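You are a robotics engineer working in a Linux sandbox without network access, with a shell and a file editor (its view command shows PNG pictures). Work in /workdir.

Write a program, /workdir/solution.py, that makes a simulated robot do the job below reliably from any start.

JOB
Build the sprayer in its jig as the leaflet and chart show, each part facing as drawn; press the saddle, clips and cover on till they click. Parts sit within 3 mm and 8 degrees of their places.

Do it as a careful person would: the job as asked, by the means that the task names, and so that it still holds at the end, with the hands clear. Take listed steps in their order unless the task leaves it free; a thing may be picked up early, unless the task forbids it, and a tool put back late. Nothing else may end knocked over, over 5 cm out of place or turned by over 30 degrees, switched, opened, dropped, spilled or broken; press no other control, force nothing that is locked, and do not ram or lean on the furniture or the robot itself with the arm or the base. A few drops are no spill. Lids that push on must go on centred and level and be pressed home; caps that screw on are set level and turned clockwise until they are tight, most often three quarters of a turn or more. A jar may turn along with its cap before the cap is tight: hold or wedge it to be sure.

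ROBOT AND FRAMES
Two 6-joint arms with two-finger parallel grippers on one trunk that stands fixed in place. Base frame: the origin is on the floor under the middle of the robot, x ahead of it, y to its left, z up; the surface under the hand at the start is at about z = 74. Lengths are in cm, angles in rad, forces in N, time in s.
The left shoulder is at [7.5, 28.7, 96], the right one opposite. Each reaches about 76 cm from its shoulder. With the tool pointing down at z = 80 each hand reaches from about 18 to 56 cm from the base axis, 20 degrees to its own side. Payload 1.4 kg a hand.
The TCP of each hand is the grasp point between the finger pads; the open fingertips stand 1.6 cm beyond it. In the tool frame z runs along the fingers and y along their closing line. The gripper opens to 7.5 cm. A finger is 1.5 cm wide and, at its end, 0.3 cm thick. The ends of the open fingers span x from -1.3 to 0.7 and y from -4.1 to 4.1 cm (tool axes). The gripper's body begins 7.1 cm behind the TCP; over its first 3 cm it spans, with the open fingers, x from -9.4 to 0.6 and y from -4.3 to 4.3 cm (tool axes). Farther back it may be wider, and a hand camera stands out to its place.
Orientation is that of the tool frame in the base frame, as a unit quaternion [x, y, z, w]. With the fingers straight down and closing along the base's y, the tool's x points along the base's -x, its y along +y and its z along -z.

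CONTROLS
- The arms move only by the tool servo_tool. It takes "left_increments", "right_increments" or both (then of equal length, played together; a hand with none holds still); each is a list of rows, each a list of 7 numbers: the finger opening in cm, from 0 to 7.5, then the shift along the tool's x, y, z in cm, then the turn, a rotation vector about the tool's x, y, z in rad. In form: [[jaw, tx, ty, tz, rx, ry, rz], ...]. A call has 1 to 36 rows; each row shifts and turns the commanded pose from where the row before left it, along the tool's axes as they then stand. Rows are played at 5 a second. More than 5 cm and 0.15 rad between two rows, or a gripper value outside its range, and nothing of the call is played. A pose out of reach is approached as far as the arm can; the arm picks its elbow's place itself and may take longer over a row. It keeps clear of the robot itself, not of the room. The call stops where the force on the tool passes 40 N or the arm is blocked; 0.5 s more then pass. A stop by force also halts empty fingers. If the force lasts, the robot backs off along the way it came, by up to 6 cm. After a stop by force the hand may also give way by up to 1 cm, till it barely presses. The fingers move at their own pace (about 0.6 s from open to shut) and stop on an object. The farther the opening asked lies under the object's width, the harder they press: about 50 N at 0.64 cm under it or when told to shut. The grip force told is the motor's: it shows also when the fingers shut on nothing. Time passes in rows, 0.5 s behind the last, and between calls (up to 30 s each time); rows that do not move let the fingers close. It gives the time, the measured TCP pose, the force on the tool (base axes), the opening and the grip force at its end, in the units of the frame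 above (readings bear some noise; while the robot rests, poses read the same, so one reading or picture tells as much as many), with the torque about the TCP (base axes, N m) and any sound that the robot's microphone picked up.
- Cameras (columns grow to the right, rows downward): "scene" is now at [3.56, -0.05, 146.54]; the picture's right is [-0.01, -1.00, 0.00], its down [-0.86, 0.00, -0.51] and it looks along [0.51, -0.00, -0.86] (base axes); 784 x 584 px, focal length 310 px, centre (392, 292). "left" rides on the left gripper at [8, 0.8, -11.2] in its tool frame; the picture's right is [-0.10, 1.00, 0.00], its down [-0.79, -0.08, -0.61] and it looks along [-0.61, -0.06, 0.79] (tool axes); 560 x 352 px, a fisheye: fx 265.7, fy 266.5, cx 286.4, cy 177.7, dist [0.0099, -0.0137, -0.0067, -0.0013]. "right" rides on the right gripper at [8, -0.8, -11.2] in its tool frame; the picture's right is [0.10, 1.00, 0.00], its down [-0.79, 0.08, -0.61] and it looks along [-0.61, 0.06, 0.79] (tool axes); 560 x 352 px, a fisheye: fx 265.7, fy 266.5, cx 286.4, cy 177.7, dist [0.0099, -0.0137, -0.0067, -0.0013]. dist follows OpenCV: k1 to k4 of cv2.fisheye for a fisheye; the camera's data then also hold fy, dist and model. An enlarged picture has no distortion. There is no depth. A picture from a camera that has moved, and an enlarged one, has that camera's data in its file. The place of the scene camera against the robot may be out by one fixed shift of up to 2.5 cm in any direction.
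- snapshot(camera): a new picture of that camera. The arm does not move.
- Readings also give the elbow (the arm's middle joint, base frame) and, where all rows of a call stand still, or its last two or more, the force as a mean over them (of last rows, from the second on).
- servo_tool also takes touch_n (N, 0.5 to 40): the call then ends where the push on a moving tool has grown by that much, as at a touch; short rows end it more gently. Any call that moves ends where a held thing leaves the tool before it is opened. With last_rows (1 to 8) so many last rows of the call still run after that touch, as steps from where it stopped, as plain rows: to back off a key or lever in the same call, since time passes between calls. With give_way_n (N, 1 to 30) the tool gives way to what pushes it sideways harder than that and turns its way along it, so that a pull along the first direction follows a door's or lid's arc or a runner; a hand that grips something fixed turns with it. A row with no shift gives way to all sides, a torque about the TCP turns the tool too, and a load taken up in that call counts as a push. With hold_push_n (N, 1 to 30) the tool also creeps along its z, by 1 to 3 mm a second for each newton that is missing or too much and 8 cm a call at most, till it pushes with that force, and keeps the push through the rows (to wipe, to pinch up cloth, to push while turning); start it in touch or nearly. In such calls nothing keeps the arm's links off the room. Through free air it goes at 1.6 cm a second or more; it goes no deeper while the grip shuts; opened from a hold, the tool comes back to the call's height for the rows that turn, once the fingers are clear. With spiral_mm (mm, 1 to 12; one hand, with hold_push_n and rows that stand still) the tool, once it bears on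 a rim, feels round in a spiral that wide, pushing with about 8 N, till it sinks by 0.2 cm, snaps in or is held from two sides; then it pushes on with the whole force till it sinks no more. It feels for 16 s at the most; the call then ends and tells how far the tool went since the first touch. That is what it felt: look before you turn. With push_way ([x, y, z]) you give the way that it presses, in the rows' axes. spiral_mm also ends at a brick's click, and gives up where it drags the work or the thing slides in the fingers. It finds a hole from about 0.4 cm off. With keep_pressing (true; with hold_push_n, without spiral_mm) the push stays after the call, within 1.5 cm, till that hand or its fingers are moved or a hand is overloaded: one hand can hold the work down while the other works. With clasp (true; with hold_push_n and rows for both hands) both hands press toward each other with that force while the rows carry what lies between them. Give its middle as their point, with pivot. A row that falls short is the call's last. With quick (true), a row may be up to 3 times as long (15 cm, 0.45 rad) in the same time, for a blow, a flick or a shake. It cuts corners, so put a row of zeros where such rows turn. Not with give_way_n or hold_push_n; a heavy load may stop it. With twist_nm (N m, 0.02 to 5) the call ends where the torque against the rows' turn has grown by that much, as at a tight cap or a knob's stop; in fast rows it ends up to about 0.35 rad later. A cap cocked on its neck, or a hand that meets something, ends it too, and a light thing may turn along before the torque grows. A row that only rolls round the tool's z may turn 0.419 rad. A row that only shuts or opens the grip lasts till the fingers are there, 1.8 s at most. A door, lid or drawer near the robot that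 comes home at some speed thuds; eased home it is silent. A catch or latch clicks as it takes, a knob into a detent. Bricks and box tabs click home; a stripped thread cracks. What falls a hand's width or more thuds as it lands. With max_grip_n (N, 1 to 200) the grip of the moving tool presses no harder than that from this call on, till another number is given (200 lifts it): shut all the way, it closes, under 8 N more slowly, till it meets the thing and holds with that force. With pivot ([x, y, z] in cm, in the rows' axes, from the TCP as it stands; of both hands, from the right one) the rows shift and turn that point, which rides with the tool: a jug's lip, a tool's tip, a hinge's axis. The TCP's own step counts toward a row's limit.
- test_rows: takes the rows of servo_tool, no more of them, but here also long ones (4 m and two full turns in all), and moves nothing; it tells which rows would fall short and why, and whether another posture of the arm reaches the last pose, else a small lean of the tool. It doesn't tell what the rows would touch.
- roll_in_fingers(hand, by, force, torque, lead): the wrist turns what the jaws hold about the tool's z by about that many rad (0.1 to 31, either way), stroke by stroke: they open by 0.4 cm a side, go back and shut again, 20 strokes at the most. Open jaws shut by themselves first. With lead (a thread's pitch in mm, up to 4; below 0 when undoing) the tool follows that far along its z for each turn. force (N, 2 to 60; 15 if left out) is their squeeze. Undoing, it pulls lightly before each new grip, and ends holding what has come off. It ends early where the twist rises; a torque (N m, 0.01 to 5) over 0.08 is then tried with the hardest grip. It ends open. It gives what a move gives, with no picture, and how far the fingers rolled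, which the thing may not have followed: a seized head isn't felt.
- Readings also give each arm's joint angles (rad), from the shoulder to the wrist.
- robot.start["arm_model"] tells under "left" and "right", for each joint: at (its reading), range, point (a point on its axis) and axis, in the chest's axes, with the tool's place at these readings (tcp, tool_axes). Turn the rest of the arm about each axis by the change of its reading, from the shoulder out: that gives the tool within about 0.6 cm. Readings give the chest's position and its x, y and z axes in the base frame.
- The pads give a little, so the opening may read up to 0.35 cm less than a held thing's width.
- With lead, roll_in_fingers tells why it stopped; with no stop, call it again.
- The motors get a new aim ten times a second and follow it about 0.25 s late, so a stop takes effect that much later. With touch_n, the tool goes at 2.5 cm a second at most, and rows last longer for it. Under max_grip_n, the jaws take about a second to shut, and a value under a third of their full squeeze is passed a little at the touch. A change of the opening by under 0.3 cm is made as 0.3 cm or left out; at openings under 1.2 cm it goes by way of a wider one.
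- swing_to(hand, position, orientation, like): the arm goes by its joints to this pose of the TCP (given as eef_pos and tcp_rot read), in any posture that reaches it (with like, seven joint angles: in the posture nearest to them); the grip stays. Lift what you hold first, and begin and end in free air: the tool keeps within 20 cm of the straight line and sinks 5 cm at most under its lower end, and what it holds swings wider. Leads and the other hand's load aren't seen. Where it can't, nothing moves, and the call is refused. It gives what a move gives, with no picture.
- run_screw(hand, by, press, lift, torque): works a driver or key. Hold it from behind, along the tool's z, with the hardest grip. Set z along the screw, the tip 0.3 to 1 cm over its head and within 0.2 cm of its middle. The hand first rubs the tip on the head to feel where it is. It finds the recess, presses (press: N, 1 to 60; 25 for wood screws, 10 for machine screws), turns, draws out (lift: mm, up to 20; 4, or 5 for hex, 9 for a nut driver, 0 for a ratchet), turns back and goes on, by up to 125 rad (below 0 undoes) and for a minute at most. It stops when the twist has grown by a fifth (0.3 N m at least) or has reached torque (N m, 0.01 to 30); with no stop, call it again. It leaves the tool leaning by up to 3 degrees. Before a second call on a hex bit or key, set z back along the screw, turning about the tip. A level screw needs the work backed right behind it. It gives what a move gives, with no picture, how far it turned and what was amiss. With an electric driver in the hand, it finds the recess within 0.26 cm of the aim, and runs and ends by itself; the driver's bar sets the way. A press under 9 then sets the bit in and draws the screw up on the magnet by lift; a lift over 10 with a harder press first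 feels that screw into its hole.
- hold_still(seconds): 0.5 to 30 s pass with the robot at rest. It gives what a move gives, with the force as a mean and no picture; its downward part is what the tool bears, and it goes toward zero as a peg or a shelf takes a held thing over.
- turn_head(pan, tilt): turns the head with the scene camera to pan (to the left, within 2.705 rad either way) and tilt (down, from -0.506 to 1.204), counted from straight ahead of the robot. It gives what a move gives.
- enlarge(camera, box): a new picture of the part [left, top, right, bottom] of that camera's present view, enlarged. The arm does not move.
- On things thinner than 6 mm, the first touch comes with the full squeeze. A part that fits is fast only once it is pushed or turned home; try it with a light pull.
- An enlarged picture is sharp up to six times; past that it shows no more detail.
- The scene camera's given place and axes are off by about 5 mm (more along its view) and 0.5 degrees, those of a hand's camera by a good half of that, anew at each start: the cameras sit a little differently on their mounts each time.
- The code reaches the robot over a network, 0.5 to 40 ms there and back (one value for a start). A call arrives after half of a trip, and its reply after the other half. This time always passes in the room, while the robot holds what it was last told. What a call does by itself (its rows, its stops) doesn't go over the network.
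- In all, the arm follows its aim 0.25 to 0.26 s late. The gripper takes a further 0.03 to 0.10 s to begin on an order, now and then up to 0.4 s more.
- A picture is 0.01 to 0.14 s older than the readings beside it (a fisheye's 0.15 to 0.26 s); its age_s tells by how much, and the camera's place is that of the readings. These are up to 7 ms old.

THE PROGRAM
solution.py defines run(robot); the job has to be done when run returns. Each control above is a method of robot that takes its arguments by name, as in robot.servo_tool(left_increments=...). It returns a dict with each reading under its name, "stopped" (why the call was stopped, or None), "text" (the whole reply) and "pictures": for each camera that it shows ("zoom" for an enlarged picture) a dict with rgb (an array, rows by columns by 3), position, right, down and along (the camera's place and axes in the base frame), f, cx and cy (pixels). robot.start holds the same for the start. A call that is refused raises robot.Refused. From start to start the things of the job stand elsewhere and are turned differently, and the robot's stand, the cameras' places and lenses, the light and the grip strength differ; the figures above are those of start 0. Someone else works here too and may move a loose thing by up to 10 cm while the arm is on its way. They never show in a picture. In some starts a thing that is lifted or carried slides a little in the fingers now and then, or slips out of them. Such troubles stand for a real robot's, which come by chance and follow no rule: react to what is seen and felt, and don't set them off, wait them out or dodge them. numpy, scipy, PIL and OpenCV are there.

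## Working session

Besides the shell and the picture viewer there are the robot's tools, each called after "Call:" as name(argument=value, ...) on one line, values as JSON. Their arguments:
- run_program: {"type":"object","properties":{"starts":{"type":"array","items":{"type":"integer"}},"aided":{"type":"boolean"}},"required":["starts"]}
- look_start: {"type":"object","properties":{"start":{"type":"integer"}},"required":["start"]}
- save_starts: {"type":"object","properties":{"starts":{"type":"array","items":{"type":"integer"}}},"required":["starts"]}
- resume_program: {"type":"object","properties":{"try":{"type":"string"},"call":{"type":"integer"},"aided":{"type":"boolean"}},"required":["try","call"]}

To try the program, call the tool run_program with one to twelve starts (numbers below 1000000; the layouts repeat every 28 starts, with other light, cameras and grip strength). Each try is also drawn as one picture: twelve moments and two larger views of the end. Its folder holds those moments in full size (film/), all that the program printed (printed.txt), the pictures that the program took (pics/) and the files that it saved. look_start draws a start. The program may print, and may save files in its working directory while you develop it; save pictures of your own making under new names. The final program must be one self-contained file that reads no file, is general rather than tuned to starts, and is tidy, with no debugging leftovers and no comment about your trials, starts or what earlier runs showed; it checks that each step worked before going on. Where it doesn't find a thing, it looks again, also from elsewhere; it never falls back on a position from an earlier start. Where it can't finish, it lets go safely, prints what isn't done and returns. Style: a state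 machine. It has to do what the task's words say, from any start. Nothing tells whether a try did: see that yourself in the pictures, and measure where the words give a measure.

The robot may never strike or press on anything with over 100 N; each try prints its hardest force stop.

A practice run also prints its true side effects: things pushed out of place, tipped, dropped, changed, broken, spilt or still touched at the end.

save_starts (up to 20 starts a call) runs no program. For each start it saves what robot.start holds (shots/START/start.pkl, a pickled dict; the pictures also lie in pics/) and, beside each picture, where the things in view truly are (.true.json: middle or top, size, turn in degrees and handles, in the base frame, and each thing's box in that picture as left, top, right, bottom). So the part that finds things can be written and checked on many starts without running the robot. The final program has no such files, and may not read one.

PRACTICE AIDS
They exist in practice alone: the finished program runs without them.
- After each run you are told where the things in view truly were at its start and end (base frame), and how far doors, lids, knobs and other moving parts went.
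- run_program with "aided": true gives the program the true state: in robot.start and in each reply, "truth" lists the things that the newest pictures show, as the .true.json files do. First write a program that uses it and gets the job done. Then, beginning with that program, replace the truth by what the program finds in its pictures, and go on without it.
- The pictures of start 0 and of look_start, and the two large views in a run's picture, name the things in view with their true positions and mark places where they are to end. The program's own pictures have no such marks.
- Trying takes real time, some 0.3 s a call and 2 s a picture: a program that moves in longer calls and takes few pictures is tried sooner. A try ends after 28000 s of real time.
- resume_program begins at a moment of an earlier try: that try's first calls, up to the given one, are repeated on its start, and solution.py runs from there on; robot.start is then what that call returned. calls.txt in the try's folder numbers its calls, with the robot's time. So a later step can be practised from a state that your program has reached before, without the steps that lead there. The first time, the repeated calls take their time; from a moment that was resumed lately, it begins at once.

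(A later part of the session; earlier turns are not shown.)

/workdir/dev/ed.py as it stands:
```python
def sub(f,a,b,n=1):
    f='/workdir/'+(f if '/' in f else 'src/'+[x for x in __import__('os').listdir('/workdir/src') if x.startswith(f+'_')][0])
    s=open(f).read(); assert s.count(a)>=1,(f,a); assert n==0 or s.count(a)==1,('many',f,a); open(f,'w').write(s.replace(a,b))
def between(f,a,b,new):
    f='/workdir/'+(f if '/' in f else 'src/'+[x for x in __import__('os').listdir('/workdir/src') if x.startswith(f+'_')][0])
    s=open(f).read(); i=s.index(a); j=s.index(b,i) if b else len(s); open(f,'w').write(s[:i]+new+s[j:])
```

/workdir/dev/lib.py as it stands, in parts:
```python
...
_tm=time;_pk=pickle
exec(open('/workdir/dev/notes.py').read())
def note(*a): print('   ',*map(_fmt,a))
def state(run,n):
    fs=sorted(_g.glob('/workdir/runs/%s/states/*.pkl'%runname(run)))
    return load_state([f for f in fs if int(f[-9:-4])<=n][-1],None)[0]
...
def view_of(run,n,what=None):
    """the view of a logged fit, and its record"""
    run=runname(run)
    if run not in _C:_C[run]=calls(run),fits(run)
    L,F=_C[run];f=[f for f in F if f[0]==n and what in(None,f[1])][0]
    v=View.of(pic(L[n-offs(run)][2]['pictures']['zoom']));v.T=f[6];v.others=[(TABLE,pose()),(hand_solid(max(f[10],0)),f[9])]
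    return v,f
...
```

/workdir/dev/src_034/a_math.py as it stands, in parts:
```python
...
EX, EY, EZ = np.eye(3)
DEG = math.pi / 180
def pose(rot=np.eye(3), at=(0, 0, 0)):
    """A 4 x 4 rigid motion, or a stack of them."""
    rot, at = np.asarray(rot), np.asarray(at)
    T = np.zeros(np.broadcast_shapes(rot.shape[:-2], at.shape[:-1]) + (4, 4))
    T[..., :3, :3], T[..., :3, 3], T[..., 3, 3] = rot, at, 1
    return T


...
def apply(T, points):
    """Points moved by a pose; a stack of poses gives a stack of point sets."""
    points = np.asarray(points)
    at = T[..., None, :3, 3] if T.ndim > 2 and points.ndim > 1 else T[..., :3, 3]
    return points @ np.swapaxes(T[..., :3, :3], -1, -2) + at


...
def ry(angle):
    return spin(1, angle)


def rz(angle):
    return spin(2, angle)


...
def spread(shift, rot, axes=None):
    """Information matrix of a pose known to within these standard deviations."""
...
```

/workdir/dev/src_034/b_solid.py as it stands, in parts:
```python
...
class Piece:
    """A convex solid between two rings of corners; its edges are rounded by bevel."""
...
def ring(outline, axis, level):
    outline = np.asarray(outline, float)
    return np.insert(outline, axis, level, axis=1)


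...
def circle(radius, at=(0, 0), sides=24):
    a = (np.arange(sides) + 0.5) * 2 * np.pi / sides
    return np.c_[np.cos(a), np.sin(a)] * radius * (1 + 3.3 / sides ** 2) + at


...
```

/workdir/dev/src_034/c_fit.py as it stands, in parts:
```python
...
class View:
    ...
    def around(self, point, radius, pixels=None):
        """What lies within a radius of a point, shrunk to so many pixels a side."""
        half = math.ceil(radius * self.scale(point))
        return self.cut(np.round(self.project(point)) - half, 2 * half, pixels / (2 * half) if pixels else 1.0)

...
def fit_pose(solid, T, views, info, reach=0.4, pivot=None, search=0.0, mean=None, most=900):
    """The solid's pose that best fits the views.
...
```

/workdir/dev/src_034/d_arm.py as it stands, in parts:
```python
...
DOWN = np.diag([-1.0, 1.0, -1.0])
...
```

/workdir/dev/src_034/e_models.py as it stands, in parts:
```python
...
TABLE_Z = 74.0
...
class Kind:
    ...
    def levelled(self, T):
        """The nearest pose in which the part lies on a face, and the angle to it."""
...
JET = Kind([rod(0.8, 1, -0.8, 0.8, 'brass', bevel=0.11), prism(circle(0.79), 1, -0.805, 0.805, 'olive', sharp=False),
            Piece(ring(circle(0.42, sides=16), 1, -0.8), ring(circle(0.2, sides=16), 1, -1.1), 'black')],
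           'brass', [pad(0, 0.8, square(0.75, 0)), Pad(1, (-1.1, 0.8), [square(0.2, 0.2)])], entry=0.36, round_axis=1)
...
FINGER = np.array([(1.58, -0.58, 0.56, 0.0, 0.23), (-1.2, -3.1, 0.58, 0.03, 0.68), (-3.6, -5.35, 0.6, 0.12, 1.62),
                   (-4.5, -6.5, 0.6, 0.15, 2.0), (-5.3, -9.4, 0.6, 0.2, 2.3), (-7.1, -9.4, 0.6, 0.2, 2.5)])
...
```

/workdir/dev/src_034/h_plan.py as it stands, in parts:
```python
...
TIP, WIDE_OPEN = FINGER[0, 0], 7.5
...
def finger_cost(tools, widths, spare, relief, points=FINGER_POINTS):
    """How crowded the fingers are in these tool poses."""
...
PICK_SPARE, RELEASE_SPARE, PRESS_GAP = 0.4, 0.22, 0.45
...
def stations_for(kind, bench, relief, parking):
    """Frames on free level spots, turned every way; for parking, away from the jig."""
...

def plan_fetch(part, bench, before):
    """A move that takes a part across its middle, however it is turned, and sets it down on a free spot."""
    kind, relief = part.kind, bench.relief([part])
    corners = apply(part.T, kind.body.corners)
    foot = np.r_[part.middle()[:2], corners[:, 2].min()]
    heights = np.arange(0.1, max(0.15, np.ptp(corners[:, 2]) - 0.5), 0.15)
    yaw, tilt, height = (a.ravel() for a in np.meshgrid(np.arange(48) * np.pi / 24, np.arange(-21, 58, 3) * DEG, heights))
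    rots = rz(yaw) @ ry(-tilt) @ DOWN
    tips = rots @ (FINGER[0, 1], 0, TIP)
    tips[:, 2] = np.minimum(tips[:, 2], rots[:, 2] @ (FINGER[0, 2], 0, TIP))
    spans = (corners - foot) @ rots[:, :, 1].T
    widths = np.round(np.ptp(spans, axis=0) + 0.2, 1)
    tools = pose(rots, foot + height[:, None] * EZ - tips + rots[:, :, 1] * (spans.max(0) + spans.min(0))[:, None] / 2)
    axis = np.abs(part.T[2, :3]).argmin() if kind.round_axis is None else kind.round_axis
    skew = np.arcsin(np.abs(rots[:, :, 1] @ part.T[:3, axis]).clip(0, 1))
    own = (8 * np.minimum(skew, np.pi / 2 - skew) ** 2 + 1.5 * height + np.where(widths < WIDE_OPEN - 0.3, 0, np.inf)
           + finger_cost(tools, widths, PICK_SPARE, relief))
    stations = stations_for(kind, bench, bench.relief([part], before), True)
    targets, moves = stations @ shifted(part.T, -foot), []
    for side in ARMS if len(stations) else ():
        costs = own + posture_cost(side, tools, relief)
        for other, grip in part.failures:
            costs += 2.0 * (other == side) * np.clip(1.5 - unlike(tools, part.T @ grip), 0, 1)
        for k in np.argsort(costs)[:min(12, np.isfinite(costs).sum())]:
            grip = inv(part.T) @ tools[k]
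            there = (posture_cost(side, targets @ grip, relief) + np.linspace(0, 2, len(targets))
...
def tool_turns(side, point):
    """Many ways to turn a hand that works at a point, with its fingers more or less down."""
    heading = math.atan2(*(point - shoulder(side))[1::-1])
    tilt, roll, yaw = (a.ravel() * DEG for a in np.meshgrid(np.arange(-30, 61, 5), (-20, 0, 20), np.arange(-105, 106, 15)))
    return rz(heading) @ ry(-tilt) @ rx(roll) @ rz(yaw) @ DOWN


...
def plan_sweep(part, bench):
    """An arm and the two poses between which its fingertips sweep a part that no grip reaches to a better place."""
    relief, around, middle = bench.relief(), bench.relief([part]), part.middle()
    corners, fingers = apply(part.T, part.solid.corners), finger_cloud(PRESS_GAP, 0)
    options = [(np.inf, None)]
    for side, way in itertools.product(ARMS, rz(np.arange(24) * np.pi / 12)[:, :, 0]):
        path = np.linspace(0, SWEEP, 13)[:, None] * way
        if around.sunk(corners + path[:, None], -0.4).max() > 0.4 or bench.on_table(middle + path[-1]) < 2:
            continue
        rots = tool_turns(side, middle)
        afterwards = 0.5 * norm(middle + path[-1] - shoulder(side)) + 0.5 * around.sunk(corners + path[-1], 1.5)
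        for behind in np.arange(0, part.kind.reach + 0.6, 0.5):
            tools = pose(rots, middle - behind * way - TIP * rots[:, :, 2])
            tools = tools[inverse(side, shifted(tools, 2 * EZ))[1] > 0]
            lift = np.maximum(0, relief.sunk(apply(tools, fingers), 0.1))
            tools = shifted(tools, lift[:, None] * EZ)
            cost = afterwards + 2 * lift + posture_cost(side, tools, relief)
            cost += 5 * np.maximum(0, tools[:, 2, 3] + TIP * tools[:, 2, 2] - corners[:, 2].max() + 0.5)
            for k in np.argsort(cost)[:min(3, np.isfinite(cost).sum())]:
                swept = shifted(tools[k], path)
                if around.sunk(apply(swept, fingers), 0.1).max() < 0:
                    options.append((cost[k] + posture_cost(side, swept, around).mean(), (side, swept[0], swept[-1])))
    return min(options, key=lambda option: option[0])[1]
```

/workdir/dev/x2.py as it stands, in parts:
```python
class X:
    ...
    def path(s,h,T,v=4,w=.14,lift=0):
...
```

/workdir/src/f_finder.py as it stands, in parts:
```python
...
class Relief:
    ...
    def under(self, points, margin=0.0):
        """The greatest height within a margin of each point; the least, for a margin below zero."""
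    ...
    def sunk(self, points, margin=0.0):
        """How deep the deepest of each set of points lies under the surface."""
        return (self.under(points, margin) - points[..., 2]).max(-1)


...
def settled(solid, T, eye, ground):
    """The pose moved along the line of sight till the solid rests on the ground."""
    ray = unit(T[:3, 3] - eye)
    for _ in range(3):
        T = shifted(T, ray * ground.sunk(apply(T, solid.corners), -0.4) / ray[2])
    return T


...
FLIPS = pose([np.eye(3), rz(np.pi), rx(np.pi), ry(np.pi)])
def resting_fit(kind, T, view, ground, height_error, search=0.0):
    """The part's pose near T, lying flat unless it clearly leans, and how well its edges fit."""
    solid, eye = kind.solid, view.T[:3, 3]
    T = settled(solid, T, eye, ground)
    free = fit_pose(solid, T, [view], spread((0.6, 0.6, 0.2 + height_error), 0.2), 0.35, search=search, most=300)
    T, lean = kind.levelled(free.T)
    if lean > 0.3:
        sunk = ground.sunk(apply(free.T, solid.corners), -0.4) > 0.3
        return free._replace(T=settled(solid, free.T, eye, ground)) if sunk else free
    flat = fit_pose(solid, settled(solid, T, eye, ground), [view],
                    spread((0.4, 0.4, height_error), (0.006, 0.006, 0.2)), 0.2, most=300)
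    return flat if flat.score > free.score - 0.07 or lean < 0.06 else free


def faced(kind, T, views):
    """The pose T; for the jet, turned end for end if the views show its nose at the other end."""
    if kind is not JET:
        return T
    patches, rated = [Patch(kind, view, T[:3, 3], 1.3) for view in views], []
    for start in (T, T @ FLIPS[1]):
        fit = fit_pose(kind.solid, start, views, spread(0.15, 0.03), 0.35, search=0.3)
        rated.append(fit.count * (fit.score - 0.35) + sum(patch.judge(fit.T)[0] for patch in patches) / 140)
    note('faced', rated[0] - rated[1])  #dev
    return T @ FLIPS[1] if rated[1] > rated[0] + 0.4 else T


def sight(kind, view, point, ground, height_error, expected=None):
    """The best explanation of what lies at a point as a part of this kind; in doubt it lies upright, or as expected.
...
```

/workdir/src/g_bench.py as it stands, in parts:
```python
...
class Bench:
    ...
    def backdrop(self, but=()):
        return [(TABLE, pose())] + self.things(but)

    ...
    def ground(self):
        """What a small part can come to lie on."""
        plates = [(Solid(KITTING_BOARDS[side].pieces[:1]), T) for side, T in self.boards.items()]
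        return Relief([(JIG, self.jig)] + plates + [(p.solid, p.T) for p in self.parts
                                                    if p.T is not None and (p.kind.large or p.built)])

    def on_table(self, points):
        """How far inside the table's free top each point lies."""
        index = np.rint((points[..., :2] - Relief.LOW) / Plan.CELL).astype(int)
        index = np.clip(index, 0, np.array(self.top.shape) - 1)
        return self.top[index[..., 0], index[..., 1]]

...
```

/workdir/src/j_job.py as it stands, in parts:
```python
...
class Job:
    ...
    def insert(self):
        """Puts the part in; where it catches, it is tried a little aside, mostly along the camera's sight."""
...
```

```bash
cd /workdir/dev; cat > /tmp/e.py <<'E'
import sys;sys.path.insert(0,'/workdir/dev')
from ed import *
between('h','def plan_fetch(','    stations = stations_for(kind, bench, bench.relief([part], before), True)','''def fetching_grips(part):
    """Tool poses whose pads lie over the middle of a part, however it is turned, their widths and their costs."""
    body = part.kind.body
    corners, middle = apply(part.T, body.corners), apply(part.T, body.middle)
    yaw, tilt, overlap, rise = (a.ravel() for a in np.meshgrid(
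        np.arange(48) * np.pi / 24, np.arange(-21, 58, 3) * DEG, (0.3, 0.45, 0.6),
        np.arange(0, min(0.5, np.ptp(corners[:, 2]) / 2 - 0.1), 0.15)))
    rots = rz(yaw) @ ry(-tilt) @ DOWN
    spans = (corners - middle) @ rots[:, :, 1].T
    widths = np.round(np.ptp(spans, axis=0) + 0.2, 1)
    on_pad = np.c_[np.sign(tilt) * (FINGER[0, 2] - overlap), -(spans.max(0) + spans.min(0)) / 2, TIP - overlap]
    tools = pose(rots, middle + rise[:, None] * EZ - (rots @ on_pad[..., None])[..., 0])
    along = np.abs(rots[:, :, 1] @ part.T[:3, :3]).clip(0, 1)
    if part.kind.round_axis is not None:
        along = np.c_[along[:, part.kind.round_axis], np.sqrt(1 - along[:, part.kind.round_axis] ** 2)]
    skew = np.arccos(along.max(1))
    costs = 2 * skew * widths + 4 * rise - 5 * overlap + 3
    return tools, widths, np.where((widths < WIDE_OPEN - 0.3) & (skew < 0.5), costs, np.inf)


def plan_fetch(part, bench, before):
    """A move that takes a part across its middle and sets it down on a free spot."""
    kind, relief = part.kind, bench.relief([part])
    tools, widths, own = fetching_grips(part)
    rows = np.flatnonzero(np.isfinite(own))
    own[rows] += finger_cost(tools[rows], widths[rows], PICK_SPARE, relief)
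    tools, widths, own = (a[np.isfinite(own)] for a in (tools, widths, own))
    foot = np.r_[part.middle()[:2], apply(part.T, kind.body.corners)[:, 2].min()]
''')
sub('h','''        if around.sunk(corners + path[:, None], -0.4).max() > 0.4 or bench.on_table(middle + path[-1]) < 2:''',
'''        hindrance = np.maximum(around.sunk(corners + path[:, None], -0.4), 0)
        if hindrance.max() > hindrance[0] + 0.4 or bench.on_table(middle + path[-1]) < 2:''')
sub('h','np.arange(-30, 61, 5), (-20, 0, 20)','np.arange(-30, 66, 5), (-20, 0, 20)')
between('f','    T, lean = kind.levelled(free.T)','def faced(','''    T, lean = kind.levelled(free.T)
    corners = apply(free.T, solid.corners)
    unpropped = ground.under(corners, 0.5).max() < TABLE_Z + 0.1
    if lean > 0.1 and ground.sunk(corners, -0.4) > 0.2:
        free = free._replace(T=settled(solid, free.T, eye, ground))
    if lean > 0.3 and not unpropped:
        return free
    flat = fit_pose(solid, settled(solid, T, eye, ground), [view],
                    spread((0.4, 0.4, height_error), (0.006, 0.006, 0.2)), 0.2, most=300)
    return flat if flat.score > free.score - (0.2 if unpropped else 0.07) or lean < 0.06 else free


''')
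sub('f','''    """The pose T; for the jet, turned end for end if the views show its nose at the other end."""
    if kind is not JET:
        return T
''','''    """The pose T; for the jet, turned end for end if it would stand on its nose, or that shows at the other end."""
    if kind is not JET or abs(T[2, 1]) > 0.7:
        return T @ FLIPS[1] if kind is JET and T[2, 1] > 0 else T
''')
sub('e',"Piece(ring(circle(0.42, sides=16), 1, -0.8), ring","Piece(ring(circle(0.42, sides=16), 1, -0.85), ring")
E
python3 /tmp/e.py; cat > t_72.py <<'E'
from lib import *
def note(*a):pass
for run,ns in (('035_start27',(53,57,59,61,83,109,111,113,115,129,131,147,443,445,447,449,451)),):
  for n in ns:
    v,f=view_of(run,n);b=state(run,n-1).bench;p=b.parts[5];v.others=b.backdrop([p])+v.others[1:]
    q,T=sight(JET,v,f[3][:3,3],b.ground(),.15,f[3]);T=faced(JET,T,[v])
    t=fit_pose(JET.solid,f[3],[v],spread((.6,.6,.24),(.02,.02,.1)),.35,search=.96)
    print(n,'was %.2f'%f[5],'now %.2f'%q,T[:3,3].round(1),T[:3,1].round(2),'track %.2f n%d'%(t.score,t.count),(t.T-f[3])[:3,3].round(2),'ray %.2f'%v.T[2,2])
E
python3 t_72.py;  SRC=/workdir/dev/src_034 python3 t_72.py
```

```text
    faced 5.05
53 was 0.27 now 0.28 [67.1  3.8 74.7] [ 0.93  0.36 -0.  ] track 0.44 n120 [ 0.22 -0.29 -0.06] ray -0.14
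    faced 19.95
57 was 0.40 now 0.40 [66.8  4.  74.6] [0.9  0.43 0.  ] track 0.58 n99 [-0.07 -0.16 -0.28] ray -0.79
    faced 2.32
59 was 0.42 now 0.41 [67.3  4.  74.8] [0.9  0.44 0.  ] track 0.53 n168 [0.52 0.02 0.17] ray -0.08
    faced 4.04
61 was 0.38 now 0.37 [67.2  4.  74.8] [0.89 0.45 0.  ] track 0.52 n167 [-0.07  0.02  0.03] ray -0.05
    faced 0.51
83 was 0.42 now 0.40 [67.2  3.8 74.8] [0.88 0.48 0.  ] track 0.56 n162 [-0.06 -0.08  0.02] ray -0.13
109 was 0.00 now 0.31 [68.7  3.7 74.7] [ 0. -0. -1.] track 0.20 n121 [-0.23  0.03 -0.08] ray -0.03
111 was 0.40 now 0.30 [68.8  3.8 74.9] [ 0. -0. -1.] track 0.17 n111 [-0.   -0.49 -0.11] ray -0.77
113 was 0.16 now 0.26 [69.2  3.5 74.8] [ 0. -0. -1.] track 0.25 n134 [0.42 0.03 0.34] ray -0.05
115 was 0.40 now 0.29 [68.8  3.8 74.9] [ 0. -0. -1.] track 0.57 n128 [ 0.04 -0.05 -0.07] ray -0.77
129 was 0.19 now 0.25 [69.3  3.4 74.8] [ 0. -0. -1.] track 0.25 n134 [ 0.45 -0.    0.37] ray -0.05
131 was 0.19 now 0.27 [69.2  3.5 74.8] [ 0. -0. -1.] track 0.31 n135 [-0.17  0.14 -0.04] ray -0.05
147 was 0.21 now 0.28 [ 45.3 -11.7  74.9] [ 0. -0. -1.] track 0.45 n139 [ 0.15 -0.02  0.15] ray -0.00
443 was 0.46 now 0.38 [ 44.7 -10.9  74.6] [-0. -0. -1.] track 0.57 n135 [-0.39  0.3  -0.35] ray -1.00
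445 was 0.03 now 0.27 [ 45.1 -11.5  74.8] [-0. -0. -1.] track 0.23 n113 [ 0.3  -0.39  0.33] ray -0.22
447 was 0.43 now 0.36 [ 44.9 -11.1  74.9] [ 0.  0. -1.] track 0.62 n97 [ 0.24 -0.19 -0.07] ray -0.95
449 was 0.47 now 0.39 [ 45.  -11.   74.7] [-0. -0. -1.] track 0.60 n111 [ 0.02  0.11 -0.18] ray -0.98
451 was 0.33 now 0.36 [ 44.7 -11.   74.6] [-0. -0. -1.] track 0.73 n88 [-0.17  0.05 -0.24] ray -0.96
    faced 2.96
53 was 0.27 now 0.29 [67.1  3.8 74.7] [ 0.93  0.36 -0.  ] track 0.47 n123 [ 0.02 -0.05  0.05] ray -0.14
    faced 23.83
57 was 0.40 now 0.40 [66.8  4.  74.6] [0.9  0.43 0.  ] track 0.58 n98 [-0.07 -0.16 -0.28] ray -0.79
    faced 19.41
59 was 0.42 now 0.45 [67.4  4.  74.8] [0.88 0.48 0.  ] track 0.62 n163 [0.63 0.01 0.13] ray -0.08
    faced 7.55
61 was 0.38 now 0.39 [67.3  4.  74.8] [0.88 0.48 0.  ] track 0.57 n166 [0.   0.02 0.02] ray -0.05
    faced 10.34
83 was 0.42 now 0.47 [67.2  3.7 74.8] [0.88 0.48 0.  ] track 0.62 n163 [-0.02 -0.09  0.01] ray -0.13
    faced 12.91
109 was 0.00 now 0.34 [68.9  3.6 74.7] [-0.01 -0.   -1.  ] track 0.20 n121 [-0.23  0.03 -0.08] ray -0.03
    faced 16.53
111 was 0.40 now 0.40 [68.9  3.4 74.4] [-0.02  0.08 -1.  ] track 0.18 n105 [-0.   -0.49 -0.1 ] ray -0.77
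    faced 4.31
113 was 0.16 now 0.26 [69.4  3.4 74.8] [-0.01  0.   -1.  ] track 0.36 n140 [ 0.43 -0.    0.41] ray -0.05
    faced 17.84
115 was 0.40 now 0.40 [68.9  3.4 74.4] [-0.02  0.07 -1.  ] track 0.65 n131 [ 0.04 -0.05 -0.08] ray -0.77
    faced 4.97
129 was 0.19 now 0.26 [69.4  3.4 74.9] [-0.01  0.   -1.  ] track 0.39 n140 [0.41 0.   0.44] ray -0.05
    faced -2.01
131 was 0.19 now 0.33 [69.   3.6 74.9] [ 0.08 -0.03  1.  ] track 0.42 n140 [-0.32  0.2   0.04] ray -0.05
    faced 10.95
147 was 0.21 now 0.34 [ 45.4 -11.8  75. ] [-0.    0.01 -1.  ] track 0.41 n142 [ 0.16 -0.05  0.14] ray -0.00
    faced 1.49
443 was 0.46 now 0.46 [ 44.6 -10.8  74.6] [ 0.05 -0.23  0.97] track 0.59 n137 [-0.39  0.3  -0.35] ray -1.00
    faced 10.44
445 was 0.03 now 0.29 [ 45.1 -11.5  74.8] [-0.  0. -1.] track 0.23 n113 [ 0.29 -0.38  0.34] ray -0.22
    faced 6.50
447 was 0.43 now 0.43 [ 44.9 -11.   75. ] [-0.08 -0.21  0.97] track 0.62 n97 [ 0.24 -0.19 -0.07] ray -0.95
    faced 5.85
449 was 0.47 now 0.47 [ 45.  -11.   74.8] [-0.21 -0.05  0.98] track 0.60 n111 [ 0.02  0.11 -0.18] ray -0.98
    faced -3.75
451 was 0.33 now 0.33 [ 44.7 -11.   74.7] [-0.01  0.06 -1.  ] track 0.73 n88 [-0.17  0.05 -0.24] ray -0.96
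```

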